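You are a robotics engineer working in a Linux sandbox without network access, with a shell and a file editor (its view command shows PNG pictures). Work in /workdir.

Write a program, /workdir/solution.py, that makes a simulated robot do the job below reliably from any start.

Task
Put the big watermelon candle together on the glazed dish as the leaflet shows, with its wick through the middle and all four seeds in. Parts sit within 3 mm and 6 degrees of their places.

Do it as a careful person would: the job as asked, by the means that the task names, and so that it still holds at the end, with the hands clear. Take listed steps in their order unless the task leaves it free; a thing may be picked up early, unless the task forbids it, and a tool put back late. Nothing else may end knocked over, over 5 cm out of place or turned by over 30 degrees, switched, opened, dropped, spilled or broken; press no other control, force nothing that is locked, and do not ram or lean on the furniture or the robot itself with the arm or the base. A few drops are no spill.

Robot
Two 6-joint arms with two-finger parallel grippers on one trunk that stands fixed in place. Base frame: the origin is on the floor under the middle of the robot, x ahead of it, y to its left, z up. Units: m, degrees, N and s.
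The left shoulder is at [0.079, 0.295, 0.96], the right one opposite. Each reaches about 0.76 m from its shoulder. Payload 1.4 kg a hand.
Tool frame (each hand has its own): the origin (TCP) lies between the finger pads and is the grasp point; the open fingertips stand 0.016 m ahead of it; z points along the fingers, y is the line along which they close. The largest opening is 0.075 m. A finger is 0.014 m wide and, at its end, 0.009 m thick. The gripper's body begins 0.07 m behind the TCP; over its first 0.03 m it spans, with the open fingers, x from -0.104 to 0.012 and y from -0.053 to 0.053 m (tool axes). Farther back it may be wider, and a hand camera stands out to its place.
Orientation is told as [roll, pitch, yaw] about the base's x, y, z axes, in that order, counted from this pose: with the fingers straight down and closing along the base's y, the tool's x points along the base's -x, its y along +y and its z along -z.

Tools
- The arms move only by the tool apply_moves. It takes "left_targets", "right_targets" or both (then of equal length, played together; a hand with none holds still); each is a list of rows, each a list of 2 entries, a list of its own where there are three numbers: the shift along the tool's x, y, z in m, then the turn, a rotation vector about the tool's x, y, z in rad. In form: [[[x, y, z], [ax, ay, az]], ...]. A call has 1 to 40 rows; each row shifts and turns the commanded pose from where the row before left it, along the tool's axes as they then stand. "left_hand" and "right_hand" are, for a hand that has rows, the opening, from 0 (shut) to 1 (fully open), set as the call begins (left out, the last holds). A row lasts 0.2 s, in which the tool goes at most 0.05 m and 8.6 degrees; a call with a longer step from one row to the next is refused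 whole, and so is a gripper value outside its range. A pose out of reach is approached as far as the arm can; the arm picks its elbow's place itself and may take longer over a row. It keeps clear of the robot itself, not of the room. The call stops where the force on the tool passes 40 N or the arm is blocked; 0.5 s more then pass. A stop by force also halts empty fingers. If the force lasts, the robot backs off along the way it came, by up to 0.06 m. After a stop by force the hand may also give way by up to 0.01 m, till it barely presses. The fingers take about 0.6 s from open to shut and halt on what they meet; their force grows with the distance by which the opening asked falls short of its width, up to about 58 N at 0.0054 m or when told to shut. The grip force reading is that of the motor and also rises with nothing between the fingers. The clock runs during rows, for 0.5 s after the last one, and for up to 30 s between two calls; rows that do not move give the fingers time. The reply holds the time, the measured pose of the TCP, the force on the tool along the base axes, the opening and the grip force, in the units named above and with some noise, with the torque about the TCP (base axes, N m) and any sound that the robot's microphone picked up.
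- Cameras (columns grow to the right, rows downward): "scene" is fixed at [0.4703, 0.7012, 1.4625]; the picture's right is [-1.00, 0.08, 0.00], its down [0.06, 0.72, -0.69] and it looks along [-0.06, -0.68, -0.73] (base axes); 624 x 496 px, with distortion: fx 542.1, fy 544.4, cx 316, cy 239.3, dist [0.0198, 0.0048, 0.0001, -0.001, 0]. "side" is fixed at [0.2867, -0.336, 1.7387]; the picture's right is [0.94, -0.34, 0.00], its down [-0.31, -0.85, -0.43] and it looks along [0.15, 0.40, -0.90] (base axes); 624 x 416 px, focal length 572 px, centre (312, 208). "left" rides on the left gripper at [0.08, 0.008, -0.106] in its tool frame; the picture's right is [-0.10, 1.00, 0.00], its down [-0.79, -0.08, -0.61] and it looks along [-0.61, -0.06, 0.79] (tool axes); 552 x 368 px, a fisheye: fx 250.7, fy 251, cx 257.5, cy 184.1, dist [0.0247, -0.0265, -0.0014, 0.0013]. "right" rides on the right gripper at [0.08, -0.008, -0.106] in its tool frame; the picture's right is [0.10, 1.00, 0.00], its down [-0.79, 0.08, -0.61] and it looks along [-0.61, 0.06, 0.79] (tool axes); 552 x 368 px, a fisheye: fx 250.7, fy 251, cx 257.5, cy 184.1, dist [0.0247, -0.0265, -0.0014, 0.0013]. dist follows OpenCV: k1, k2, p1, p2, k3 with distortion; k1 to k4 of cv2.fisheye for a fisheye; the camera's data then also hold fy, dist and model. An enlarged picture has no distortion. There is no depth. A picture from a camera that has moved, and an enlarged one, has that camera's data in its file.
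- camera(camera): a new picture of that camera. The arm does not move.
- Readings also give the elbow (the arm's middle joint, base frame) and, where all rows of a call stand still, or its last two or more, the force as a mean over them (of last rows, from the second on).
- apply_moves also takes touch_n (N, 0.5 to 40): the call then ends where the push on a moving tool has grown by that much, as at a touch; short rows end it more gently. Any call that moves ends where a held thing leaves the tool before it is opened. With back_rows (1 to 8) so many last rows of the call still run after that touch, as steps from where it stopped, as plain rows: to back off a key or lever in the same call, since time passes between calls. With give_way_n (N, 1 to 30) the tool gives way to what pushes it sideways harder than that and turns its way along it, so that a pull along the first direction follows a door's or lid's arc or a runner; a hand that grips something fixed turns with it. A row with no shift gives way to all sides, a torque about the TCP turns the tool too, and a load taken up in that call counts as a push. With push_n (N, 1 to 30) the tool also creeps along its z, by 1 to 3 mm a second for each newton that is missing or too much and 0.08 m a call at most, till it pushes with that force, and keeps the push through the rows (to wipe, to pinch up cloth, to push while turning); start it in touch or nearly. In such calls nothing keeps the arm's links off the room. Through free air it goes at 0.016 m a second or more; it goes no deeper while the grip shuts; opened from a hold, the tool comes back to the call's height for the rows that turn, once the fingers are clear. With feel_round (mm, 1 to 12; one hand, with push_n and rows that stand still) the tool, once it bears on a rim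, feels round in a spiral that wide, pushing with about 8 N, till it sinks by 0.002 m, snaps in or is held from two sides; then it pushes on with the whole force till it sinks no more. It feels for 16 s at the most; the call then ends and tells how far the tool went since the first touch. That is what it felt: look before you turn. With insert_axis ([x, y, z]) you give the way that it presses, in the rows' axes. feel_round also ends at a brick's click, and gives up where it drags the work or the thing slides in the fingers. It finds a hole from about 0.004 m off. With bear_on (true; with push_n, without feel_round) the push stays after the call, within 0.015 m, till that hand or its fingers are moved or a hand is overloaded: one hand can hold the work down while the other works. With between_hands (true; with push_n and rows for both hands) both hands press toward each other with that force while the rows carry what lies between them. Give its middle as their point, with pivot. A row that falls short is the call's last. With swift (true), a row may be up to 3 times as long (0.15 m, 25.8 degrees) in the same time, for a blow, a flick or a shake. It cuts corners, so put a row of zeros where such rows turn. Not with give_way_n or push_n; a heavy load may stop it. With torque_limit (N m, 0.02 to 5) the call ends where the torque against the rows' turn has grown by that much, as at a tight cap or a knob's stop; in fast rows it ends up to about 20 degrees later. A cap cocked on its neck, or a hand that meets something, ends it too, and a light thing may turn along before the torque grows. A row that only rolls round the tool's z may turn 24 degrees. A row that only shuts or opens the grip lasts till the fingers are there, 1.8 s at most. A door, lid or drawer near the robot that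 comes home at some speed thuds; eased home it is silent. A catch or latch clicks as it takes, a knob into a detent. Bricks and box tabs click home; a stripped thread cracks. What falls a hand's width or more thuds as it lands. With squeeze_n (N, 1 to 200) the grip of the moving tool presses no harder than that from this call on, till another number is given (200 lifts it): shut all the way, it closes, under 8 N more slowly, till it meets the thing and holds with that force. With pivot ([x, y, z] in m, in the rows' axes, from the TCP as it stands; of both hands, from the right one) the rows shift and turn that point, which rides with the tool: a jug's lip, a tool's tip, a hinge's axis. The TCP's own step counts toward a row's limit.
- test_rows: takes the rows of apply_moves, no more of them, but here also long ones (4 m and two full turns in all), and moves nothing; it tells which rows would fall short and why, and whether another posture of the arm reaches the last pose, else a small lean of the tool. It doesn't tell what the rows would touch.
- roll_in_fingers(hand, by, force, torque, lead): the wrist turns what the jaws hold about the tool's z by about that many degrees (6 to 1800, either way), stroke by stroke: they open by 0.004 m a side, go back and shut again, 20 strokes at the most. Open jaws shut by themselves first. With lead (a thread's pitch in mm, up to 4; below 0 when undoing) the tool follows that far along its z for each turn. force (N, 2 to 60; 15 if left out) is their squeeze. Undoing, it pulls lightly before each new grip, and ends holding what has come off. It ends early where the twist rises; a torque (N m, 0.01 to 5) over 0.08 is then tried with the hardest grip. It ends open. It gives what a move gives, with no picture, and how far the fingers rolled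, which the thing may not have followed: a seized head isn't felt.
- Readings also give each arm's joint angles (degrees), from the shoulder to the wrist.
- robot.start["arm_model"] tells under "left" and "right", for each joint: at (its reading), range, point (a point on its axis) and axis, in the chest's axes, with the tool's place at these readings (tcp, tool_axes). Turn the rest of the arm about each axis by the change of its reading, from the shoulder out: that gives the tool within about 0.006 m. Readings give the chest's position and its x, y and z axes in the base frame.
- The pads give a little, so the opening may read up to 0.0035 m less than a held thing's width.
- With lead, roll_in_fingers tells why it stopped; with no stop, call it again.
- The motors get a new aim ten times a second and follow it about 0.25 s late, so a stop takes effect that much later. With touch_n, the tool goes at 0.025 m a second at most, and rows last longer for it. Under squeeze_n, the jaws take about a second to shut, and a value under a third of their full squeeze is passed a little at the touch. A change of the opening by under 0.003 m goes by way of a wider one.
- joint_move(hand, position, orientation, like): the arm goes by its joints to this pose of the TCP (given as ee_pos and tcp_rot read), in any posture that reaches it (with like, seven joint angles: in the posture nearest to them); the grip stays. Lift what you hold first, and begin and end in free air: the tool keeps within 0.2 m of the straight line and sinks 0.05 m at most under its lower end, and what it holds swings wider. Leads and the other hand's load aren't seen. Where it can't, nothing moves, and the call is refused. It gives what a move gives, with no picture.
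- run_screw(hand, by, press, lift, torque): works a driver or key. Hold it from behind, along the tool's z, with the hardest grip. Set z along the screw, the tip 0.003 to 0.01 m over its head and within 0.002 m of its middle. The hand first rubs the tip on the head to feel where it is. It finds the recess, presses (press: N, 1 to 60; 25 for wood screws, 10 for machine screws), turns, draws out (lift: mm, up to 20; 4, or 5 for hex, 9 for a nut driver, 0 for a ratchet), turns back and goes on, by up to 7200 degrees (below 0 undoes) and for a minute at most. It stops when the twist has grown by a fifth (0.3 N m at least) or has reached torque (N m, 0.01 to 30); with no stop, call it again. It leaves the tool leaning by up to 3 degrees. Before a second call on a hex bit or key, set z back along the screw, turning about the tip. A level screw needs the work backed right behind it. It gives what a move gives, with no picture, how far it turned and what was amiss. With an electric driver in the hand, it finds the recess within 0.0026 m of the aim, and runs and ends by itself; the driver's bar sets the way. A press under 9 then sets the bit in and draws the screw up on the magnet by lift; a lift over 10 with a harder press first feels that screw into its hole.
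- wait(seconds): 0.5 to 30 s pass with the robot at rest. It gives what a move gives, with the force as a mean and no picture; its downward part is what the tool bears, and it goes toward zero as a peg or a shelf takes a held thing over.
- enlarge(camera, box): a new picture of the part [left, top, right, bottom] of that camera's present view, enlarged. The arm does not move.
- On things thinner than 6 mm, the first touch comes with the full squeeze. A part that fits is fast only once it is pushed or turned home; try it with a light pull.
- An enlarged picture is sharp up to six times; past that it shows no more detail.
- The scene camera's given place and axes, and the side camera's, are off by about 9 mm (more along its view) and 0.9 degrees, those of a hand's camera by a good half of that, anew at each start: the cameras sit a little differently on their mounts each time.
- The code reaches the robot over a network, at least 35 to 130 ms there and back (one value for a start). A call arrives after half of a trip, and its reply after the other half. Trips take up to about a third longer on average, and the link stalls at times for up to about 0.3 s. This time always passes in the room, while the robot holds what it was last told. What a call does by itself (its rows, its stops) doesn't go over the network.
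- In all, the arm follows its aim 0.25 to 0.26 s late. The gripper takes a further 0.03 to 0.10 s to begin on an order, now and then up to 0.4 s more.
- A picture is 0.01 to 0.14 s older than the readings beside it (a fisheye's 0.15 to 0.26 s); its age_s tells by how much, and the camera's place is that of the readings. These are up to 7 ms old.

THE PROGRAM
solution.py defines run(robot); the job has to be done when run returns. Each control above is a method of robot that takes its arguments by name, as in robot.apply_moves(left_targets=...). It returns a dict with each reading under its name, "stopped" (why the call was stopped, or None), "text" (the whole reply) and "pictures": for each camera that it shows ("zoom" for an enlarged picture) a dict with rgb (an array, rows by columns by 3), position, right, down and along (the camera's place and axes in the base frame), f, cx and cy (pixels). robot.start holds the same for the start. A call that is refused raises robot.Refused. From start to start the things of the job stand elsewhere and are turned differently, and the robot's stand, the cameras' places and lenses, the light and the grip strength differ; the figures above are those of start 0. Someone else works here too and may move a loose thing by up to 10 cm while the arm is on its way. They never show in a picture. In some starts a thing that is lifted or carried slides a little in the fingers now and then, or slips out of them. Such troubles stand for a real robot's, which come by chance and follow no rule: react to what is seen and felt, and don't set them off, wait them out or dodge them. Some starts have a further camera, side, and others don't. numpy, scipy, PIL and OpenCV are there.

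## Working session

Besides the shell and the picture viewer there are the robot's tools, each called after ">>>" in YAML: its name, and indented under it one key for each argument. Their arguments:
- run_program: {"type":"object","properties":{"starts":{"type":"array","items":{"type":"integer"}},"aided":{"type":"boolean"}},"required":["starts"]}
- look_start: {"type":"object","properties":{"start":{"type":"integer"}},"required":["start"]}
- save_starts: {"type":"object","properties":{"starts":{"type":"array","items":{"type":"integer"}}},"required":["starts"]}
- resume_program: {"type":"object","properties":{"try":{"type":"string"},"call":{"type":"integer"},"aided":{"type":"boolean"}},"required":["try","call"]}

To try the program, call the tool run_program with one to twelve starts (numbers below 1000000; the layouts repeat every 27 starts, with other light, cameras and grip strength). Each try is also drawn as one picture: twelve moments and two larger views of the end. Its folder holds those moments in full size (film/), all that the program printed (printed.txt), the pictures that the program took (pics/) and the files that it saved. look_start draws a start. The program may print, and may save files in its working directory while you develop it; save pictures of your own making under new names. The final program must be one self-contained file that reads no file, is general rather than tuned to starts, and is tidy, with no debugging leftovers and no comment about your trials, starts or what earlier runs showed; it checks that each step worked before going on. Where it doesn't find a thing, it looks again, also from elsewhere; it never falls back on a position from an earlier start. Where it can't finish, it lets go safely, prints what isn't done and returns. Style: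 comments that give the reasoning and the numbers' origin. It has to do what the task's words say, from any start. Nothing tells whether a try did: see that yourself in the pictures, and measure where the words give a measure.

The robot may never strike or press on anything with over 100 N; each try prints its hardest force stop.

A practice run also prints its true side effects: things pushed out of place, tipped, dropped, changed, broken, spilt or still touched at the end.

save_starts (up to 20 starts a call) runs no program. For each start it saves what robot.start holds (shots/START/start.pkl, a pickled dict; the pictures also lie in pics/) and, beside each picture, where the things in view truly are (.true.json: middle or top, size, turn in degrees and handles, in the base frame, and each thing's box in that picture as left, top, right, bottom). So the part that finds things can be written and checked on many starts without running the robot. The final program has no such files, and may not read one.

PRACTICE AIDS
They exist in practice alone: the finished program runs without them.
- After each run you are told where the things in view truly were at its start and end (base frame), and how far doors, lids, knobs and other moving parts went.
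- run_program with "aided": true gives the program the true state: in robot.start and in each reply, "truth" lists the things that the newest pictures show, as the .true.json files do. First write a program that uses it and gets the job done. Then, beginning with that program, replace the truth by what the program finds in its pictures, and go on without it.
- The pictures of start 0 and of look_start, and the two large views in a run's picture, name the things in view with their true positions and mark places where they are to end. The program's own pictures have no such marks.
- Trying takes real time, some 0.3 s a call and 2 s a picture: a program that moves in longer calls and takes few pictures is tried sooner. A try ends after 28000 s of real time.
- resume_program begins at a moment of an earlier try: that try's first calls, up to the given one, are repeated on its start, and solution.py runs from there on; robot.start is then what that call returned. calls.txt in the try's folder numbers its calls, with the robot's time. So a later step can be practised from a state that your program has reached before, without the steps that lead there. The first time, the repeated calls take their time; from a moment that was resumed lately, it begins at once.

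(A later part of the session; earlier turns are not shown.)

```bash
cd /workdir; cat src/d_arm.py
```

```text
# ---------------------------------------------------------------------------------------------
# An arm: its true pose from its readings, and moves that make up for its joints' friction
# ---------------------------------------------------------------------------------------------

class Calibration:
    """Learns from pictures of the board how an arm's true pose differs from the one read.

    The unknowns are the six joints' zeros, the shoulder's pose, the tool's pose on the wrist,
    and how much each joint sags as it turns. USUAL and SPREAD are their means and standard
    deviations on this kind of robot.
    """

    UNITS = np.array([DEG] * 6 + ([MM] * 3 + [DEG] * 3) * 2 + [0.01] * 6)
    USUAL = UNITS * [0, 0, 0.5, 0, 0, 0, 0, 0, -7.6, 0, -0.95, 0, -1.1, 0, -4.5, 0, -0.15, 0,
                     -0.12, 0, -0.68, -0.77, -1.06, 0]
    SPREAD = UNITS * [1, 1, 1, 2.8, 2.8, 3.2, 18, 18, 6, 0.4, 0.5, 0.2, 0.8, 0.8, 0.6, 0.15, 0.15,
                      0.2, 0.2, 0.3, 0.3, 0.3, 0.3, 0.2]
    USUAL_JOINTS = np.array([0, 0.6, 1.3, 1.0, 0, 0])  # the sag is counted from here
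    LEFT_OVER = np.array([0.45 * MM] * 3 + [0.08 * DEG] * 3)  # what the unknowns don't explain

    def __init__(self, hand, mount):
        self.hand, self.mount = hand, mount
        self.sights = []
        self.errors, self.covariance = self.USUAL, np.diag(self.SPREAD ** 2)
        self.terms = self._terms(self.errors)

    def _terms(self, errors):
        root = shift(*arm_root(self.hand))
        return (errors[:6] - errors[18:] * self.USUAL_JOINTS, 1 + errors[18:],
                root @ offset(errors[6:12]) @ inverse(root), offset(errors[12:18]))

    def tool(self, q, errors=None):
        zeros, gains, shoulder, wrist = self.terms if errors is None else self._terms(errors)
        return shoulder @ tool_at(self.hand, q * gains + zeros) @ wrist

    def joints(self, tool):
        zeros, gains, shoulder, wrist = self.terms
        q = joints_for(self.hand, inverse(shoulder) @ tool @ inverse(wrist))
        return None if q is None else (q - zeros) / gains

    def _linear(self, q):
        """How the camera's pose goes with the unknowns, and its covariance beyond them."""
        slopes = jacobian(lambda errors: self.tool(q, errors) @ self.mount, self.errors)
        lever = np.eye(6)
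        lever[:3, 3:] = np.cross(np.eye(3), self.tool(q)[:3, :3] @ self.mount[:3, 3]).T
        return slopes, lever @ np.diag(self.LEFT_OVER ** 2) @ lever.T

    def doubt(self, q):
        """The covariance of the camera's pose at these readings."""
        slopes, noise = self._linear(q)
        return slopes @ self.covariance @ slopes.T + noise

    def add(self, q, camera, information):
        """Takes in that the camera was seen to be at this pose; odd sights come to count less."""
        self.sights.append((q, camera, information))
        linear = [self._linear(sight[0]) for sight in self.sights]
        for round_no in range(3):
            weight = np.diag(self.SPREAD ** -2)
            pull = weight @ (self.USUAL - self.errors)
            for (q, camera, information), (slopes, noise) in zip(self.sights, linear):
                miss = gap(self.tool(q) @ self.mount, camera)
                trust = information @ np.linalg.inv(np.eye(6) + noise @ information)
                if round_no:
                    trust = trust / (1 + miss @ trust @ miss / 30)
                weight = weight + slopes.T @ trust @ slopes
                pull = pull + slopes.T @ trust @ miss
            self.covariance = np.linalg.inv(weight)
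            self.errors = self.errors + self.covariance @ pull
            self.terms = self._terms(self.errors)


class Arm:
    # A joint moves only while its command leads it by so much, upward or downward (friction
    # over stiffness), and then comes to rest with this scatter.
    LEADS = np.array([[0.5, 1.35, 0.95, 1.1, 1.0, 0.8], [-0.5, -1.9, -1.1, -1.3, -1.0, -0.8]]) * DEG
    SCATTER = np.array([0.1, 0.14, 0.15, 0.18, 0.1, 0.1]) * DEG
    RUN_UP = 0.7 * DEG  # over less than this, a joint either sticks or jumps too far
    BACKLASH = np.array([0.03, 0.0, 0.0, 0.07, 0.06, 0.04]) * DEG  # to either side
    JOINT_SETS = [list(joints) for count in range(1, 7)
                  for joints in itertools.combinations(range(6), count)]

    def __init__(self, robot, hand):
        self.robot, self.hand = robot, hand
        self.aim = self._read_tool(robot.start)  # the commanded pose, from which rows go on
        self.q = joints_for(hand, self.aim)      # the motors' angles
        self.links = self.q                      # the same less the backlash
        self.leads = self.LEADS.copy()
        self.opening = robot.start[hand + "_gripper_width"]
        self.angles = robot.start[hand + "_joint angles"]
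        self.lens = robot.start["pictures"][hand]
        self.calibration = Calibration(hand, inverse(self.aim) @ camera_pose(self.lens))
        self.grey = np.full(3, 135.0)  # the board's colour in this camera
        self.held, self.in_hand = None, None  # the part held, and its pose in the tool's frame

    def _read_tool(self, reply):
        pose = shift(*reply[self.hand + "_ee_pos"])
        pose[:3, :3] = Rotation.from_euler("xyz", reply[self.hand + "_tcp_rot"], True).as_matrix()
        return pose @ FINGERS_DOWN

    @property
    def tool(self):
        return self.calibration.tool(self.links)

    @property
    def camera(self):
        return self.tool @ self.calibration.mount

    # Moving

    def _call(self, rows, **options):
        self._take(self.robot.apply_moves(**{self.hand + "_targets": rows}, **options))

    def _take(self, reply):
        self.angles = reply[self.hand + "_joint angles"]
        q = joints_for(self.hand, self._read_tool(reply))
        self.q = self.q if q is None else q
        self.links = np.clip(self.links, self.q - self.BACKLASH, self.q + self.BACKLASH)
        self.opening = reply[self.hand + "_gripper_width"]
        if reply["stopped"]:
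            self.aim = self._read_tool(reply)  # after a stop, rows go on from where the tool is
            raise Trouble(f"the {self.hand} arm was stopped: {reply['stopped']}")

    def _command(self, commands):
        """Sends joint commands as rows, within the limits of a row and of a call."""
        poses = [self.aim]
        for q in commands:
            last, pose = poses[-1], tool_at(self.hand, q)
            step = gap(last, pose)
            count = 1 + int(max(length(step[:3]) / 0.048, length(step[3:]) / (8.3 * DEG)))
            poses += [nudged(last, step * k / count) for k in range(1, count + 1)]
        for first in range(1, len(poses), 40):
            rows = []
            for pose in poses[first:first + 40]:
                # Rounded here as the robot would, so that both keep the same aim.
                step = np.round(gap(np.eye(4), inverse(self.aim) @ pose), 4)
                self.aim = self.aim @ offset(step)
                rows.append([step[:3].tolist(), step[3:].tolist()])
            self._call(rows)

    def _leg(self, start, end, shares):
        """Commands from start to end that lead every joint the way that it turns."""
        way = np.sign(end - start) * (np.abs(end - start) > 1e-5)
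        lead = self.leads.mean(0) + way * (self.leads[0] - self.leads[1]) / 2
        return [start + share * (end - start) + lead for share in [0, *shares, 1]]

    def _land(self, commands, start, end, learning):
        """Lets the arm catch up and takes the lead off. The miss tells what the leads now are."""
        self._command(commands + [commands[-1], end + self.leads.mean(0)])
        for joint in np.flatnonzero(np.abs(end - start) > 0.9 * self.RUN_UP):
            miss = np.clip(end[joint] - self.q[joint], -0.6 * DEG, 0.6 * DEG)
            self.leads[:, joint] += learning * miss * np.roll([1, 0.4], int(end[joint] < start[joint]))
        self.leads = np.clip(self.leads, self.LEADS - 1 * DEG, self.LEADS + 1 * DEG)

    def take_aim(self):
        """Sets the command anew, as the aim kept here drifts from the robot's over many rows."""
        pose = tool_at(self.hand, self.q)
        angles = Rotation.from_matrix((pose @ FINGERS_DOWN)[:3, :3]).as_euler("xyz", True)
        order = {"ee_pos": pose[:3, 3].round(4).tolist(), "tcp_rot": angles.round(1).tolist()}
        try:
            reply = self.robot.joint_move(hand=self.hand, position=order["ee_pos"],
                                          orientation=order["tcp_rot"], like=self.angles)
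        except self.robot.Refused:
            return
        self.aim = self._read_tool({f"{self.hand}_{name}": value for name, value in order.items()})
        self._take(reply)

    def glide(self, end):
        """A move by the joints at some 0.13 m or 28 degrees a second, eased at both ends."""
        start = self.q
        step = gap(tool_at(self.hand, start), tool_at(self.hand, end))
        count = 3 + int(max(length(step[:3]) / 0.026, np.abs(end - start).max() / (5.5 * DEG),
                            length(step[3:]) / (5.5 * DEG)))
        speeds = np.minimum(1.0, np.minimum(0.4 * np.arange(1, count + 1),
                                            0.15 * 2.5 ** np.arange(count)[::-1]))
        self._land(self._leg(start, end, np.cumsum(speeds) / speeds.sum()), start, end, 0.15)

    def joints(self, goal):
        q = self.calibration.joints(goal)
        if q is None:
            raise Trouble(f"the {self.hand} arm does not reach")
        return q

    def miss(self, goal, point, tolerance):
        """How far a point of the tool, and its turn, are off the goal, in tolerances."""
        return length(gap(self.tool @ shift(*point), goal @ shift(*point)) / tolerance)

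    def step(self, goal, point, tolerance, free=True):
        """A short, straight move with the joints that promise the least miss.

        Each joint that moves adds its scatter, so those with little to mend are left at rest.
        In free air, a joint with only a little to do first goes back for a run-up.
        """
        wanted = self.joints(goal) - self.links
        slopes = jacobian(lambda q: self.calibration.tool(q) @ shift(*point), self.links + wanted)
        lifts, slopes = slopes[2], slopes / tolerance[:, None]
        scatter = (self.SCATTER * length(slopes.T)) ** 2
        best, turns = math.inf, None
        for joints in self.JOINT_SETS:
            these = np.linalg.lstsq(slopes[:, joints], slopes @ wanted, rcond=None)[0]
            left = np.sum((slopes[:, joints] @ these - slopes @ wanted) ** 2) + scatter[joints].sum()
            if left < best:
                best, turns = left, np.zeros(6)
                turns[joints] = these
        short = (turns != 0) & (np.abs(turns) < self.RUN_UP) & free
        # A run-up that changes the height starts from above.
        way = np.where(short & (np.abs(lifts) > 0.12), -np.sign(lifts), np.sign(turns))
        end = np.where(turns != 0, self.links + turns + way * self.BACKLASH, self.q)
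        start = np.where(short, end - way * self.RUN_UP, self.q)
        commands = self._leg(self.q, start, [1]) if short.any() else []
        if short.any():
            self.links = np.where(short, start, self.links)
        # Joints land best when they slow down to under a degree a second.
        left, farthest = [0.0], max(np.abs(end - start).max(), 1e-6)
        while left[0] < farthest:
            left.insert(0, left[0] + np.clip(0.35 * left[0], 0.16 * DEG, 1.5 * DEG))
        commands += self._leg(start, end, 1 - np.array(left[1:]) / farthest)
        self._land(commands, start, end, 0.35 if free else 0.0)

    def settle(self, goal, point, tolerance, tries=7):
        """Steps toward the goal till the miss is within the tolerance, eased with each try."""
        for done in range(tries):
            if self.miss(goal, point, tolerance) < 1 + 0.1 * done:
                return True
            self.step(goal, point, tolerance)
        return self.miss(goal, point, tolerance) < 1 + 0.1 * tries

    def rise(self, height):
        """Straight up from among things, so without run-ups."""
        self.step(raised(self.tool, height), (0, 0, FINGER_TIP), tolerance_of(0.7, 4, 2), free=False)

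    def open_to(self, width, squeeze=200.0):
        still = [[0.0] * 3, [0.0] * 3]
        self._call([still] * 3, squeeze_n=squeeze,
                   **{self.hand + "_hand": min(1.0, width / MAX_OPENING)})

    # Seeing

    def _picture(self, data, masked=True):
        solids = gripper_solids(self.opening) if masked else []
        return Picture(data, self.camera, self.grey).without(
            [carry(self.tool, solid) for solid in solids], 0.6 * MM)

    def look(self):
        return self._picture(self.robot.camera(camera=self.hand)["pictures"][self.hand])

    def zoom(self, points, margin, masked=True):
        """An enlarged picture of a square of the view that takes in the points."""
        view = Picture(self.lens, self.camera, self.grey)
        pixels = np.clip(view.pixels(points), 0, view.size)
        low, high = pixels.min(0), pixels.max(0)
        side = (high - low).max() + 2 * margin * view.scale_at(np.mean(points, 0))
        side = int(np.clip(side, 92, 360))  # at 92 pixels it is enlarged the full six times
        corner = np.clip((low + high - side) / 2, 0, view.size - side).astype(int)
        reply = self.robot.enlarge(camera=self.hand, box=corner.tolist() + (corner + side).tolist())
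        return self._picture(reply["pictures"]["zoom"], masked)


def tolerance_of(across, height, turn):
    """Six tolerances or standard deviations from millimetres and degrees."""
    return np.array([across * MM] * 2 + [height * MM] + [turn * DEG] * 3)
```

```bash
cd /workdir; cat src/e_room.py src/f_planner.py
```

```text
# ---------------------------------------------------------------------------------------------
# What stands where
# ---------------------------------------------------------------------------------------------

PARKING = {hand: shift(0.28, 0.38 * side, 1.0) @ tool_turn(0, 8 * DEG) for hand, side in SIDE.items()}
CHEST_FRONT = 0.11


class Part:
    def __init__(self, shape, pose):
        self.shape, self.pose = shape, pose
        self.base = None  # the part that it sits on, once it is in the candle

    @property
    def solid(self):
        return carry(self.pose, self.shape.solid)

    @property
    def middle(self):
        return carry(self.pose, self.shape.middle)

    @property
    def top(self):
        return self.solid[:, 2].max()

    def is_in(self, other):
        return self.base is not None and (self.base is other or self.base.is_in(other))

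    def posts(self):
        """Upright cylinders that cover it: x, y, radius and top."""
        shape = self.shape
        radius = 2 * MM if shape is WICK else shape.radius
        if is_upright(self.pose):
            return [(*carry(self.pose, [0, 0, shape.height])[:2], radius, self.top)]
        axis = carry(self.pose, np.linspace([0, 0, 0], [0, 0, shape.height], 7))
        return [(x, y, radius, min(z + radius, self.top)) for x, y, z in axis]


def is_upright(pose):
    """A part across the board's edge leans by some degrees; one that has fallen, by far more."""
    return tilt_of(pose) < 15 * DEG


def beyond(sideways, upward):
    """The distance to a block, from those to its side and its top; below zero inside."""
    return (np.hypot(np.maximum(sideways, 0), np.maximum(upward, 0))
            + np.minimum(np.maximum(sideways, upward), 0))


class Room:
    def __init__(self, board):
        self.board = board                            # the middle of the board's top
        self.leaflet = shift(*board + [LEAFLET_FOOT, 0, TABLE_TOP - BOARD_TOP])  # its foot's line
        self.dish = Part(DISH, shift(*board + DISH_ON_BOARD))
        self.parts = [self.dish]

    def level_at(self, points):
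        """The height of the board or the table under the points."""
        on_board = (np.abs(points[..., :2] - self.board[:2]) < BOARD_HALF).all(-1)
        return np.where(on_board, BOARD_TOP, TABLE_TOP)

    def posts(self, but=None):
        return np.array([post for part in self.parts if part is not but for post in part.posts()])

    def off_rack(self, points):
        corners = RACK_SOLID[:, :2] + self.board[:2]
        return np.maximum(corners.min(0) - points[..., :2], points[..., :2] - corners.max(0)).max(-1)

    def clearance(self, points, posts):
        """Each point's distance to the furniture, the robot's chest and the posts."""
        local, z = points - self.board, points[:, 2]
        x, y, up = carry(inverse(self.leaflet), points).T
        off_leaflet = np.maximum(up * math.cos(LEAFLET_SLOPE) - x * math.sin(LEAFLET_SLOPE),
                                 np.abs(y) - LEAFLET_HALF)
        off_posts = beyond(length(points[:, None, :2] - posts[:, :2]) - posts[:, 2],
                           z[:, None] - posts[:, 3])
        return np.minimum.reduce([
            z - TABLE_TOP, beyond((np.abs(local[:, :2]) - BOARD_HALF).max(1), local[:, 2]),
            beyond(self.off_rack(points), local[:, 2] - RACK_SOLID[:, 2].max()), off_leaflet,
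            local[:, 1] - TABLE_RIGHT, points[:, 0] - CHEST_FRONT, off_posts.min(1)])

    def free_places(self, part):
        """Well spread places on the board with room for the part and the fingers round it."""
        reach = part.shape.radius if is_upright(part.pose) else part.shape.height / 2 + 0.01
        limit = BOARD_HALF - reach - 0.012
        places = box(*(np.arange(-half, half, 0.012) for half in limit), (0,)) + self.board
        posts = self.posts(but=part)
        room = np.minimum((length(places[:, None, :2] - posts[:, :2]) - posts[:, 2]).min(1),
                          self.off_rack(places) + 0.01)
        places = places[room > reach + 0.024]
        far = [length(places[:, :2] - arm_root(hand)[:2]) for hand in SIDE]
        # Some that both arms reach, and some at each arm's best distance.
        chosen = []
        for cost, count in ((np.maximum(*far), 4), (abs(far[0] - 0.38), 2), (abs(far[1] - 0.38), 2)):
            cost = cost + 0.1 * length(places - part.middle)
            for _ in range(count):
                apart = [i for i in np.argsort(cost)
                         if all(length(places[i] - other) > 0.05 for other in chosen)]
                chosen += [places[i] for i in apart[:1]]
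        return chosen


# ---------------------------------------------------------------------------------------------
# Choosing holds and ways
# ---------------------------------------------------------------------------------------------

HEADINGS = np.arange(24) * 15 * DEG
PITCH_STEP, STEEPEST = 7.5 * DEG, 54 * DEG
FINGER_ROOM = 8 * MM  # between each open finger and the part
LET_GO = 4 * MM       # how far each finger opens to let go
HOVER = 12 * MM       # how far the fingertips stay over a part while the camera checks it


def lowest_tip(tool):
    return carry(tool, box((-TIP_HALF_WIDTH, TIP_HALF_WIDTH), (0,), (FINGER_TIP,)))[:, 2].min()


def standing_at(place, turn, shape):
    """The pose with this attitude in which the shape rests with its middle over the place."""
    pose = turn.copy()
    pose[:3, 3] = place - carry(turn, shape.middle) + turn[:3, 3]
    return raised(pose, place[2] - carry(pose, shape.solid)[:, 2].min())


class Hold:
    """A way to hold a part. Only an exact hold leaves it so that it can go into the candle."""

    def __init__(self, arm, grip, width, style, exact, cost):
        self.arm, self.grip, self.width = arm, grip, width  # grip: the tool in the part's frame
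        self.style, self.exact, self.cost = style, exact, cost
        self.opening = min(MAX_OPENING, width + 2 * FINGER_ROOM)


class Planner:
    """Weighs moves in the room as it stands, leaving out the part that is to be moved."""

    DETOUR = 5.0  # what putting a part down on the way costs, in the units of strain()

    def __init__(self, room, arms, part=None):
        self.room, self.arms, self.part = room, arms, part
        self.posts = room.posts(but=part)
        self.known = {}

    def clearance(self, arm, tool, opening, load=None):
        """The least distance of the gripper, and the points of its load, from anything."""
        middles, radii = gripper_balls(opening)
        if load is not None:
            middles, radii = np.vstack([middles, load]), np.append(radii, np.zeros(len(load)))
        middles = carry(tool, middles)
        other = carry(PARKING["left" if arm.hand == "right" else "right"], [-0.02, 0, -0.1])
        off_other = length(middles - other) - 0.15
        return (np.minimum(self.room.clearance(middles, self.posts), off_other) - radii).min()

    @staticmethod
    def joint_strain(arm, tool):
        """Grows toward the joints' limits and a straight elbow, where leads find no room."""
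        q = arm.calibration.joints(tool)
        if q is None:
            return math.inf
        margins = np.minimum(q - JOINT_LOW, JOINT_HIGH - q) / DEG - [0, 0, 12, 0, 0, 0]
        if margins.min() < 4:
            return math.inf
        return np.sum((np.maximum(0, [12, 12, 28, 12, 12, 12] - margins) / [6, 6, 14, 6, 6, 6]) ** 2)

    def strain(self, arm, tool, opening, rise):
        """The cost of coming down by the rise to this pose; 1 is a small drawback."""
        key = (arm.hand, round(opening, 3), round(rise, 2), (np.round(tool, 4) + 0.0).tobytes())
            cost = self.joint_strain(arm, tool)
            if cost < math.inf:
                cost = max(cost, self.joint_strain(arm, raised(tool, rise + 0.005)))
            if cost < math.inf:
                # The pose itself may be tight by design; a little higher it should not be.
                tight, above = (self.clearance(arm, raised(tool, up), opening) for up in (0, 5 * MM))
                lean = math.acos(min(1.0, -tool[2, 2]))
                cost += ((max(0, 5 * MM - above) / (2 * MM)) ** 2 + (lean / (28 * DEG)) ** 2
                         if tight > 0 else math.inf)
            self.known[key] = cost

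    # Holds

    @staticmethod
    def grip(heading, pitch, point, tip_height, lean=0.0):
        """The tool's pose in a part's frame with the pads on the line up from the point."""
        tool = tool_turn(heading, pitch)
        # The fingertips lean toward the part's axis.
        tool = nudged(tool, np.append(np.zeros(3), lean * np.cross(UP, unit(point))))
        # The middle of the pad's area on the part moves to its back edge as the tool leans.
        tool[:3, 3] = point - carry(tool, [3 * MM * math.sin(pitch), 0, 12.5 * MM])
        return raised(tool, tip_height - lowest_tip(tool))

    def _grips(self, shape, pose):
        """Grips across the part's axis: the grip, its width, its style, and if it is exact."""
        upright = is_upright(pose)
        if upright:
            headings = HEADINGS - (bearing(pose[:, 0]) if shape.is_round else 0)
            depths = [shape.depth]
        else:  # the fingers close along the one level line across the axis
            level = np.cross(UP, pose[:3, 2]) @ pose[:3, :3]
            headings = bearing(level) + np.array([-90, 90]) * DEG
            depths = [k * shape.depth for k in (1, 2, 3) if k * shape.depth < 0.65 * shape.height]
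        for heading, notch in itertools.product(headings, range(-20, 21)):
            turn = tool_turn(heading, notch * PITCH_STEP)
            if (pose @ turn)[2, 2] > -math.cos(STEEPEST):
                continue
            exact = upright and (shape.is_round or abs(turn[1, 1]) > 0.99)
            for side, (point, width) in enumerate(shape.grips(turn[:3, 1])):
                for depth in depths:
                    yield (self.grip(heading, notch * PITCH_STEP, point, shape.height - depth,
                                     shape.lean), width, (notch, side), exact)

    def _rough_grips(self, shape, pose):
        """Grips at the middle of a fallen part from any side, only to bring it nearer."""
        solid = carry(pose, shape.solid)
        for heading, notch in itertools.product(HEADINGS[::2], range(7)):
            closing = tool_turn(heading, 0)[:3, 1]
            across, middle = solid @ closing, carry(pose, shape.middle)
            if shape is not WICK and np.ptp(across) < MAX_OPENING - 12 * MM:
                middle += closing * ((across.max() + across.min()) / 2 - middle @ closing)
                tool = self.grip(heading, notch * PITCH_STEP, middle, middle[2] - 6 * MM)
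                yield inverse(pose) @ tool, np.ptp(across), None, False

    def holds(self, shape, pose, only_exact=False):
        """The holds that can be taken of a shape at this pose, the best first."""
        grips = list(self._grips(shape, pose))
        if not is_upright(pose):
            grips += self._rough_grips(shape, pose)
        top, holds = carry(pose, shape.solid)[:, 2].max(), []
        for grip, width, style, exact in grips:
            if only_exact and not exact:
                continue
            tool, cost = pose @ grip, 0.0 if exact else 1.0 if style else 3.0
            if not is_upright(pose):
                # Low things are taken with the fingertips just over the ground.
                lift = self.room.level_at(tool[:3, 3]) + 1 * MM - lowest_tip(tool)
                if lift > 6 * MM:
                    continue
                tool, cost = raised(tool, max(lift, 0)), cost + max(lift, 0) / (3 * MM)
            for arm in self.arms:
                hold = Hold(arm, inverse(pose) @ tool, width, style, exact, cost)
                hold.cost += self.strain(arm, tool, hold.opening, top + HOVER - lowest_tip(tool))
                if hold.cost < math.inf:
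                    holds.append(hold)
        holds.sort(key=lambda hold: hold.cost)
        if shape.is_round and is_upright(pose):  # here the headings differ in little but their cost
            seen = collections.Counter()
            holds = [hold for hold in holds if not seen.update([(hold.arm, hold.style)])
                     and seen[hold.arm, hold.style] <= 2]
        return holds

    # Transfers

    def _best(self, holds, ends, rise, weight=1.0, limit=math.inf):
        """The cheapest (cost, hold, end) of the holds and the (pose, cost) ends."""
        best = (limit, None, None)
        for hold, (end, cost) in itertools.product(holds, ends):
            cost += hold.cost
            if cost < best[0]:
                cost += weight * self.strain(hold.arm, end @ hold.grip, hold.width + 2 * LET_GO, rise)
                if cost < best[0]:
                    best = (cost, hold, end)
        return best

    def _finish(self, pose, goals, rise):
        """Straight into the candle, where strain counts double as it needs the finest aim."""
        holds = self.holds(self.part.shape, pose, only_exact=True)
        return self._best(holds, goals(pose), rise, 2.0)

    def _turned(self, place, attitude):
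        return [standing_at(place, spin("z", turn) @ attitude, self.part.shape) for turn in HEADINGS]

    @staticmethod
    def _tilted(pose, tilt):
        """The pose's attitude, tipped in its own upright plane till it has the tilt."""
        axis = unit(np.cross(UP, pose[:3, 2]))
        return nudged(pose, np.append(np.zeros(3), axis * (tilt - tilt_of(pose))))

    def _erect(self, pose, place):
        holds = [hold for hold in self.holds(self.part.shape, pose) if hold.style]
        return self._best(holds, [(end, 0) for end in self._turned(place, self._tilted(pose, 0))], HOVER)

    def transfer(self, goals, rise):
        """The next move of the part: the hold, the pose to take it to, and if that is a goal.

        goals(pose) lists the (pose, cost) ends in the candle for the part at that pose, which are
        come down to by the rise. A part that no single hold takes there, or only a poor one, is
        first put down where it can be taken better.
        """
        shape, pose = self.part.shape, self.part.pose
        cost, hold, end = self._finish(pose, goals, rise) if is_upright(pose) else (math.inf, None, None)
        if cost < self.DETOUR + 3:
            return hold, end, True
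        holds, places, ends = self.holds(shape, pose), self.room.free_places(self.part), []
        for place in places:
            onward = None
            for stop in self._turned(place, self._tilted(pose, 0)):
                if onward is None or not shape.is_round:
                    onward = self._finish(stop, goals, rise)[0]
                # Where the candle is not reached from there either, a further stop will follow.
                ends.append((stop, self.DETOUR + min(onward, 30 + 20 * length(place - self.room.board))))
        detour = self._best([each for each in holds if each.style], ends, HOVER, limit=cost)
        if detour[1] is None and hold is None and not is_upright(pose):
            # It can't be stood up from where it is: lay it down where and how it can be.
            lying = self._tilted(pose, shape.lying_tilt(pose))
            ends = [(stop, self._erect(stop, place)[0]) for place in places[::2]
                    for stop in self._turned(place, lying)[::2]]
            detour = self._best(holds, ends, HOVER)
        if detour[1] is not None:
            return detour[1], detour[2], False
        if hold is None:
            raise Trouble(f"there is no way to take the {shape.name}")
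        return hold, end, True

    # Ways

    def _via(self, arm, tool, height, pull):
        """The joints for the pose at a height, drawn toward the shoulder as far as is needed."""
        inward = unit((arm_root(arm.hand) - tool[:3, 3]) * [1, 1, 0])
        for more in np.arange(0, 0.12, 0.005):
            via = shift(*inward * (pull + more)) @ raised(tool, height - tool[2, 3])
            if self.joint_strain(arm, via) < math.inf:
                return arm.calibration.joints(via)
        return None

    def route(self, arm, goal, opening):
        """Joint angles to pass on the lowest way to the goal that keeps 2 cm from everything.

        Low, because a part that slips out of the fingers should not fall far.
        """
        load = None
        if arm.held:
            solid = arm.held.shape.solid
            load = carry(arm.in_hand, solid[::6 if len(solid) > 50 else 1])

        def room_along(start, end):
            shares = np.linspace(0, 1, 2 + int(np.abs(end - start).max() / (2 * DEG)))
            return min(self.clearance(arm, arm.calibration.tool(start + share * (end - start)),
                                      opening, load) for share in shares)

        start, end = arm.links, arm.joints(goal)
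        at_start, at_end = room_along(start, start), room_along(end, end)
        if np.abs(end - start).max() < 3 * DEG and room_along(start, end) > 3 * MM:
            return [end]
        if room_along(start, end) > 0.025:
            return [end]
        heights = np.arange(min(arm.tool[2, 3], goal[2, 3]) + 0.015, 1.06, 0.015)
        for pull, height in sorted(itertools.product((0, 0.04, 0.09), heights), key=sum):
            vias = [self._via(arm, tool, max(height, tool[2, 3]), pull) for tool in (arm.tool, goal)]
            if (vias[0] is not None and vias[1] is not None and room_along(*vias) > 0.02
                    and room_along(start, vias[0]) > min(at_start, 0.01) - 4 * MM
                    and room_along(vias[1], end) > min(at_end, 0.01) - 4 * MM):
                return [q for q, near in zip(vias, (start, end))
                        if np.abs(q - near).max() > 0.5 * DEG] + [end]
        raise Trouble(f"there is no free way for the {arm.hand} arm")
```

```bash
cd /workdir; cat src/g_eyes.py src/h_hands.py src/i_job.py
```

```text
# ---------------------------------------------------------------------------------------------
# Measuring with the hands' cameras
# ---------------------------------------------------------------------------------------------

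def level_grid(xs, ys, height, cell):
    x, y = np.meshgrid(np.arange(*xs, cell), np.arange(*ys, cell), indexing="ij")
    return np.stack([x, y, np.full_like(x, height)], -1)


def disc_mean(values, weights, inner, outer):
    """The weighted mean over a ring round each cell (radii in cells), and the share weighed."""
    steps = np.arange(-int(outer), int(outer) + 1)
    radius = np.hypot(steps[:, None], steps)
    kernel = ((radius >= inner) & (radius <= outer)).astype(np.float32)
    total, share = (cv2.filter2D(image.astype(np.float32), -1, kernel / kernel.sum(),
                                 borderType=cv2.BORDER_CONSTANT)
                    for image in (values * weights, weights))
    return total / np.maximum(share, 1e-3), share


def spot_dish(picture):
    """Roughly where a picture shows the dish: a teal disc of its size with no teal round it."""
    cell = 4 * MM
    grid = level_grid((0.12, 0.72), (-0.40, 0.45), BOARD_TOP + 0.015, cell)
    pixels = picture.pixels(grid)
    teal, seen = tone(sample(picture.colours, pixels), "teal"), picture.sees(pixels)
    inside, share = disc_mean(teal, seen, 0, DISH.radius / cell)
    around = disc_mean(teal, seen, 1.15 * DISH.radius / cell, 1.5 * DISH.radius / cell)[0]
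    score = (inside - 2 * around) * np.minimum(1, share / 0.6)
    return grid.reshape(-1, 3)[score.argmax()] if score.max() > 0.45 else None


def covariance_along(frame, spread):
    turn = np.kron(np.eye(2), frame[:3, :3])
    return turn @ np.diag(np.square(spread)) @ turn.T


class Eyes:
    def __init__(self, room):
        self.room = room

    # Calibration

    def find_mount(self, arm):
        """The open fingers show how the camera sits on the hand."""
        tips = np.vstack([FINGER_LINE * [1, side, 1] + [0, side * MAX_OPENING / 2, 0]
                          for side in (1, -1)])[[1, 4, 7, 9, 12, 15]]
        picture = arm.zoom(carry(arm.tool, tips), 8 * MM, masked=False)
        picture.pose = arm.calibration.mount
        fit = Fit([picture], finger_edges, np.eye(4), tolerance_of(4, 4, 0.4), 12 * MM)
        if fit.support > 0.6:
            arm.calibration.mount = inverse(fit.pose) @ arm.calibration.mount
        return fit.support > 0.6

    def find_grey(self, arm, picture):
        """Takes the board's colour as the measure for this camera's colours."""
        pixels = picture.pixels(level_grid((-0.12, 0.12), (-0.3, 0.3), 0, 0.01) + self.room.board)
        grey = np.median(sample(picture.colours, pixels[picture.sees(pixels)]), 0)
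        arm.grey, picture.colours = arm.grey * grey, picture.colours / grey.astype(np.float32)

    def take_bearings(self, arm, picture, links):
        """Finds the camera from the landmarks in a wide picture, and calibrates the arm by it."""
        room, calibration = self.room, arm.calibration
        picture.pose = calibration.tool(links) @ calibration.mount
        doubt = calibration.doubt(links)
        # The landmarks are moved in place of the camera, in a frame that has it at its origin.
        frame = shift(*picture.eye)

        def edges(eye):
            return [edge.moved(inverse(frame) @ pose)
                    for pose, edges_of in ((room.dish.pose, DISH.edges), (shift(*room.board), board_edges))
                    for edge in edges_of(carry(inverse(pose) @ frame, eye))]

        guesses = [frame]
        if not calibration.sights:
            # Readings may be off by 6 degrees. Start from the likeliest pose that brings the dish
            # to where it is seen, and from others along the three ways that then stay most open.
            dish = spot_dish(picture)
            if dish is None:
                return False
            known, seen = room.dish.middle - picture.eye, unit(dish - picture.eye)
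            across = np.linalg.svd(seen[None])[2][1:]
            slopes = np.hstack([across, np.cross(known, across)])
            gain = doubt @ slopes.T @ np.linalg.inv(slopes @ doubt @ slopes.T + np.eye(2) * 1e-5)
            likeliest = -gain @ across @ known
            variances, ways = np.linalg.eigh((doubt - gain @ slopes @ doubt)[3:, 3:])
            guesses = [nudged(frame, likeliest)] + [
                nudged(frame, likeliest + side * np.append(np.cross(known, turn), turn))
                for turn in (ways * np.sqrt(variances)).T for side in (1.4, -1.4)]
        # Three standard deviations of the camera's turn, at the usual 0.3 m, and some more.
        reach = min(0.03, 0.9 * math.sqrt(np.trace(doubt[3:, 3:])) + 3 * MM)
        view = picture.without([part.solid for part in room.parts if part is not room.dish])
        fit = max((Fit([view], edges, guess, doubt, reach) for guess in guesses),
                  key=lambda fit: fit.support)
        if fit.seen < 40 or fit.support < (0.6 if calibration.sights else 0.7):
            return False
        picture.pose = frame @ inverse(fit.pose) @ picture.pose
        calibration.add(links, picture.pose, fit.information)
        return True

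    # Parts

    def unhidden(self, picture, part):
        """The picture without the other parts that may stand in front of this one."""
        solids = []
        for other in self.room.parts:
            solid = other.solid
            if other.base is not None:  # only what stands out of its base
                solid[:, 2] = np.maximum(solid[:, 2], other.base.top)
            if other is not part and other is not self.room.dish and (
                    solid[:, 2].min() > part.middle[2] or other.top > part.pose[2, 3] + 8 * MM
                    and length(other.middle - picture.eye) < length(part.middle - picture.eye)
                    and not part.is_in(other)):
                solids.append(solid)
            elif part is self.room.dish and other is not part:
                solids.append(solid)
        return picture.without(solids)

    def fit(self, part, pictures, spread, reach, guess=None, pockets=False):
        """Fits a part to pictures, starting from where it is believed to be."""
        shape = part.shape
        sunk = -math.inf if part.base is None else part.base.top - part.pose[2, 3] + 1.5 * MM

        def edges(eye):
            found = shape.edges(eye) + (shape.pocket_edges(eye) if pockets else [])
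            return [edge.only(edge.points[:, 2] > sunk) for edge in found]

        return Fit([self.unhidden(picture, part) for picture in pictures], edges,
                   part.pose if guess is None else guess, spread, reach)

    @staticmethod
    def pocket_turn(picture, heart):
        """The heart's pose, turned so that its four pockets lie where the picture is darkest."""
        points = np.stack([circle(radius * MM, HEART.height) for radius in (17, 19, 21, 23)])
        pixels = picture.pixels(carry(heart, points))
        red, seen = sample(picture.colours, pixels)[..., 0], picture.sees(pixels)
        waves = np.exp(4j * np.arctan2(points[..., 1], points[..., 0]))[seen]
        return heart @ spin("z", np.angle(np.sum((red[seen].mean() - red[seen]) * waves)) / 4)


# ---------------------------------------------------------------------------------------------
# Taking and putting
# ---------------------------------------------------------------------------------------------

TIPS = (0, 0, FINGER_TIP)
SQUEEZE = {RIND: 25, PITH: 25, WICK: 10, HEART: 25, SEED: 12}


class Hands:
    def __init__(self, room, arms, eyes):
        self.room, self.arms, self.eyes = room, arms, eyes

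    def go(self, arm, goal):
        """Takes an arm to a pose in free air; the other arm first gets out of its way."""
        for other in self.arms:
            if other is not arm and length(gap(other.tool, PARKING[other.hand])[:3]) > 0.06:
                self._travel(other, PARKING[other.hand])
        self._travel(arm, goal)

    def _travel(self, arm, goal):
        for q in Planner(self.room, self.arms, arm.held).route(arm, goal, arm.opening):
            arm.glide(q)

    def _refit(self, part, picture, spread, reach):
        """Measures again a part that is at rest; gives how uncertain its pose then still is."""
        fit = self.eyes.fit(part, [picture], spread, reach)
        if part.shape is HEART and is_upright(part.pose) and fit.support > 0.6:
            guess = self.eyes.pocket_turn(self.eyes.unhidden(picture, part), fit.pose)
            fit = self.eyes.fit(part, [picture], spread, 2 * MM, guess, pockets=True)
        if fit.support < 0.55:
            raise Trouble(f"the {part.shape.name} is not where it was seen")
        part.pose = fit.pose
        return fit.covariance

    @staticmethod
    def _at_rest(part, across):
        """How far a part may be from where it was seen from another pose."""
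        return np.append(tolerance_of(across, 0.6, 0.5 if is_upright(part.pose) else 4)[:5], 8 * DEG)

    def take(self, part, hold):
        arm = hold.arm
        arm.take_aim()
        arm.open_to(hold.opening)
        rise = part.top + HOVER - lowest_tip(part.pose @ hold.grip)
        self.go(arm, raised(part.pose @ hold.grip, rise))
        self.eyes.take_bearings(arm, arm.look(), arm.links)
        doubt = self._refit(part, arm.zoom(part.solid, 8 * MM), self._at_rest(part, 4), 5 * MM)
        arm.settle(raised(part.pose @ hold.grip, rise), TIPS, tolerance_of(3, 8, 3))
        arm.settle(part.pose @ hold.grip, TIPS, tolerance_of(2.2, 1.5, 2.5))
        doubt += np.diag(tolerance_of(0.6, 0.3, 0.2) ** 2)  # what the short move may hide
        self._refit(part, arm.zoom(part.solid, 6 * MM), doubt, 2.5 * MM)
        arm.settle(part.pose @ hold.grip, TIPS, tolerance_of(2.7, 1.8, 3))
        arm.open_to(0, SQUEEZE[part.shape])
        if not max(0.3 * MM, hold.width - 4.5 * MM) < arm.opening < hold.width + 3 * MM:
            raise Trouble(f"the fingers shut to {arm.opening / MM:.1f} mm on the {part.shape.name}")
        # The pads centre and square the part; along them it stays as it was seen.
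        pad = shift(0, 0, 12.5 * MM)
        off = gap(pad, inverse(arm.tool) @ part.pose @ hold.grip @ pad) * [1, 0, 1, 0, 1, 0]
        arm.held, arm.in_hand = part, nudged(pad, off) @ inverse(hold.grip @ pad)
        part.base = None
        arm.rise(0.02)
        self._check_held(arm, arm.zoom(carry(arm.tool @ arm.in_hand, part.shape.solid), 5 * MM))

    def _check_held(self, arm, picture):
        """Measures how the part lies in the fingers, in which it may slide and swing."""
        part = arm.held
        part.pose = arm.tool @ arm.in_hand
        # It slides along the pads and swings about them, a rim also across them.
        pad = arm.tool @ shift(0, 0, 12.5 * MM)
        spread = covariance_along(pad, [1.5 * MM, 0.5 * MM, 1.5 * MM, 2.5 * DEG, 3 * DEG, 1.5 * DEG])
        lever = np.eye(6)
        lever[:3, 3:] = np.cross(np.eye(3), part.pose[:3, 3] - pad[:3, 3]).T
        fit = self.eyes.fit(part, [picture], lever @ spread @ lever.T, 4 * MM)
        if fit.support < 0.4:
            raise Trouble(f"the {part.shape.name} is not in the fingers as it was")
        part.pose = fit.pose
        arm.in_hand = inverse(arm.tool) @ fit.pose

    def put(self, arm, end, rise, base=None):
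        part = arm.held
        self.go(arm, raised(end, rise) @ inverse(arm.in_hand))
        on_base = None if base is None else inverse(base.pose) @ end
        for height in (rise, min(rise, 10 * MM)):
            foot = arm.in_hand[:3, 3]
            arm.settle(raised(end, height) @ inverse(arm.in_hand), foot, tolerance_of(2.5, 3, 2.5))
            part.pose = arm.tool @ arm.in_hand
            picture = arm.zoom(np.vstack([part.solid] + ([base.solid] if base else [])), 3 * MM)
            self._check_held(arm, picture)
            if base is None:
                break
            self._refit(base, picture, self._at_rest(base, 3), 4 * MM)
            end = base.pose @ on_base
            arm.settle(raised(end, height) @ inverse(arm.in_hand), foot, tolerance_of(0.9, 3, 2))
        goal = end @ inverse(arm.in_hand)
        for press in (1.5, 4):
            arm.step(raised(goal, -press * MM), foot, tolerance_of(0.7, 2, 1.5), free=False)
            part.pose = arm.tool @ arm.in_hand
            print(f"  down {gap(end, part.pose) / tolerance_of(1, 1, 1)}")
        self.let_go(arm)
        part.pose, part.base = end, base

    def let_go(self, arm):
        part = arm.held
        arm.open_to(arm.opening + 2 * LET_GO + 1 * MM)
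        arm.held = None
        arm.rise(part.top + HOVER - lowest_tip(arm.tool))


# ---------------------------------------------------------------------------------------------
# The job
# ---------------------------------------------------------------------------------------------

# Poses from which the left hand looks; the right hand's are their mirror images.
OVERLOOK = [(0.33, 0.17, 0.95, -25), (0.30, 0.10, 0.97, 0), (0.36, 0.14, 0.97, -60)]
# From the dish: x, y, the height, the heading and the pitch. They turn every joint well, as the
# calibration needs, and see each place from several sides.
SURVEY = [(-0.09, 0.14, 0.95, -25, 5), (-0.03, 0.10, 0.90, 0, 0), (-0.01, 0.03, 0.87, -95, 12),
          (0.09, 0.06, 0.88, -20, 25), (0.0, 0.06, 0.87, 40, 18), (0.06, 0.26, 0.88, 0, 20),
          (0.03, 0.27, 0.87, 75, 5), (-0.05, 0.30, 0.89, -65, 10), (-0.05, 0.27, 0.90, 0, -5)]


class Job:
    def __init__(self, robot):
        self.robot = robot
        self.arms = [Arm(robot, hand) for hand in SIDE]
        for arm in self.arms:
            arm.take_aim()
            arm.open_to(MAX_OPENING)
            arm.glide(arm.joints(PARKING[arm.hand]))
        self.room = Room(self.find_board())
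        self.eyes = Eyes(self.room)
        self.hands = Hands(self.room, self.arms, self.eyes)

    def find_board(self):
        """The board's middle, by the dish on it, seen from high over anything on the table."""
        for (x, y, z, heading), arm in itertools.product(OVERLOOK, self.arms):
            side = SIDE[arm.hand]
            arm.glide(arm.joints(shift(x, side * y, z) @ tool_turn(side * heading * DEG, 5 * DEG)))
            picture = arm.look()
            dish = spot_dish(picture)
            if dish is not None:
                room = Room(np.array([dish[0], dish[1], BOARD_TOP]) - DISH_ON_BOARD)
                Eyes(room).find_grey(arm, picture)
                if Eyes(room).take_bearings(arm, picture, arm.links):
                    # The shoulder's seeming shift is the board's; the calibration starts anew.
                    board = room.board - np.append(arm.calibration.errors[6:8], 0)
                    arm.calibration = Calibration(arm.hand, arm.calibration.mount)
                    return board
            arm.glide(arm.joints(PARKING[arm.hand]))
        raise Trouble("the dish and its board are not to be seen")

    def survey_poses(self, arm):
        side, planner = SIDE[arm.hand], Planner(self.room, self.arms)
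        for x, y, z, heading, pitch in SURVEY:
            place = self.room.board + DISH_ON_BOARD + [x, side * y, z - BOARD_TOP]
            inward = unit((arm_root(arm.hand) - place) * [1, 1, 0])
            for pull, more in sorted(itertools.product(np.arange(0, 0.2, 0.01), (0, 8, 16)),
                                     key=lambda pair: pair[0] + 0.004 * pair[1]):
                tool = shift(*place + pull * inward) @ tool_turn(side * heading * DEG, (pitch + more) * DEG)
                if planner.joint_strain(arm, tool) < 2 and planner.clearance(arm, tool, MAX_OPENING) > 0.04:
                    yield tool
                    break

    def survey(self):
        pictures = []
        for arm in self.arms:
            waiting, mounted = [], False
            for tool in self.survey_poses(arm):
                self.hands.go(arm, tool)
                if not mounted:
                    self.eyes.find_grey(arm, arm.look())
                    mounted = self.eyes.find_mount(arm)
                    if not mounted:
                        continue
                waiting.append((arm.look(), arm.links))
                if self.eyes.take_bearings(arm, *waiting[-1]):
                    pictures.append(waiting.pop()[0])
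            pictures += [picture for picture, links in waiting
                         if self.eyes.take_bearings(arm, picture, links)]
            print(arm.hand, len(arm.calibration.sights), (arm.calibration.errors / Calibration.UNITS)[:9].round(1))
            if len(arm.calibration.sights) < 5:
                raise Trouble(f"the {arm.hand} camera does not make out the board")
        return pictures

    def goals(self, shape, base):
        if shape is SEED:
            pockets = [base.pose @ spin("z", k * math.pi / 2) @ shift(HEART.POCKET_RADIUS, 0, SEED.seat)
                       @ spin("z", math.pi) for k in range(4)]
            taken = [part.pose[:3, 3] for part in self.room.parts if part.base is base]
            free = [(pocket, 0.0) for pocket in pockets
                    if all(length(pocket[:3, 3] - seed) > 0.01 for seed in taken)]
            return lambda pose: free
        seat = shift(*carry(base.pose, [0, 0, shape.seat]))
        return lambda pose: [(seat @ spin("z", bearing(pose[:, 0]) + turn), 0.0) for turn in HEADINGS]

    def mount(self, part, base):
        shape = part.shape
        tallest = max(other.top for other in self.room.parts
                      if other is base or shape is HEART and other.base is base)
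        rise = tallest - base.pose[2, 3] - shape.seat + 7 * MM
        for _ in range(4):
            hold, end, final = Planner(self.room, self.arms, part).transfer(self.goals(shape, base), rise)
            self.hands.take(part, hold)
            if final:
                self.hands.put(hold.arm, end, rise, base)
                return
            self.hands.put(hold.arm, end, HOVER)
```

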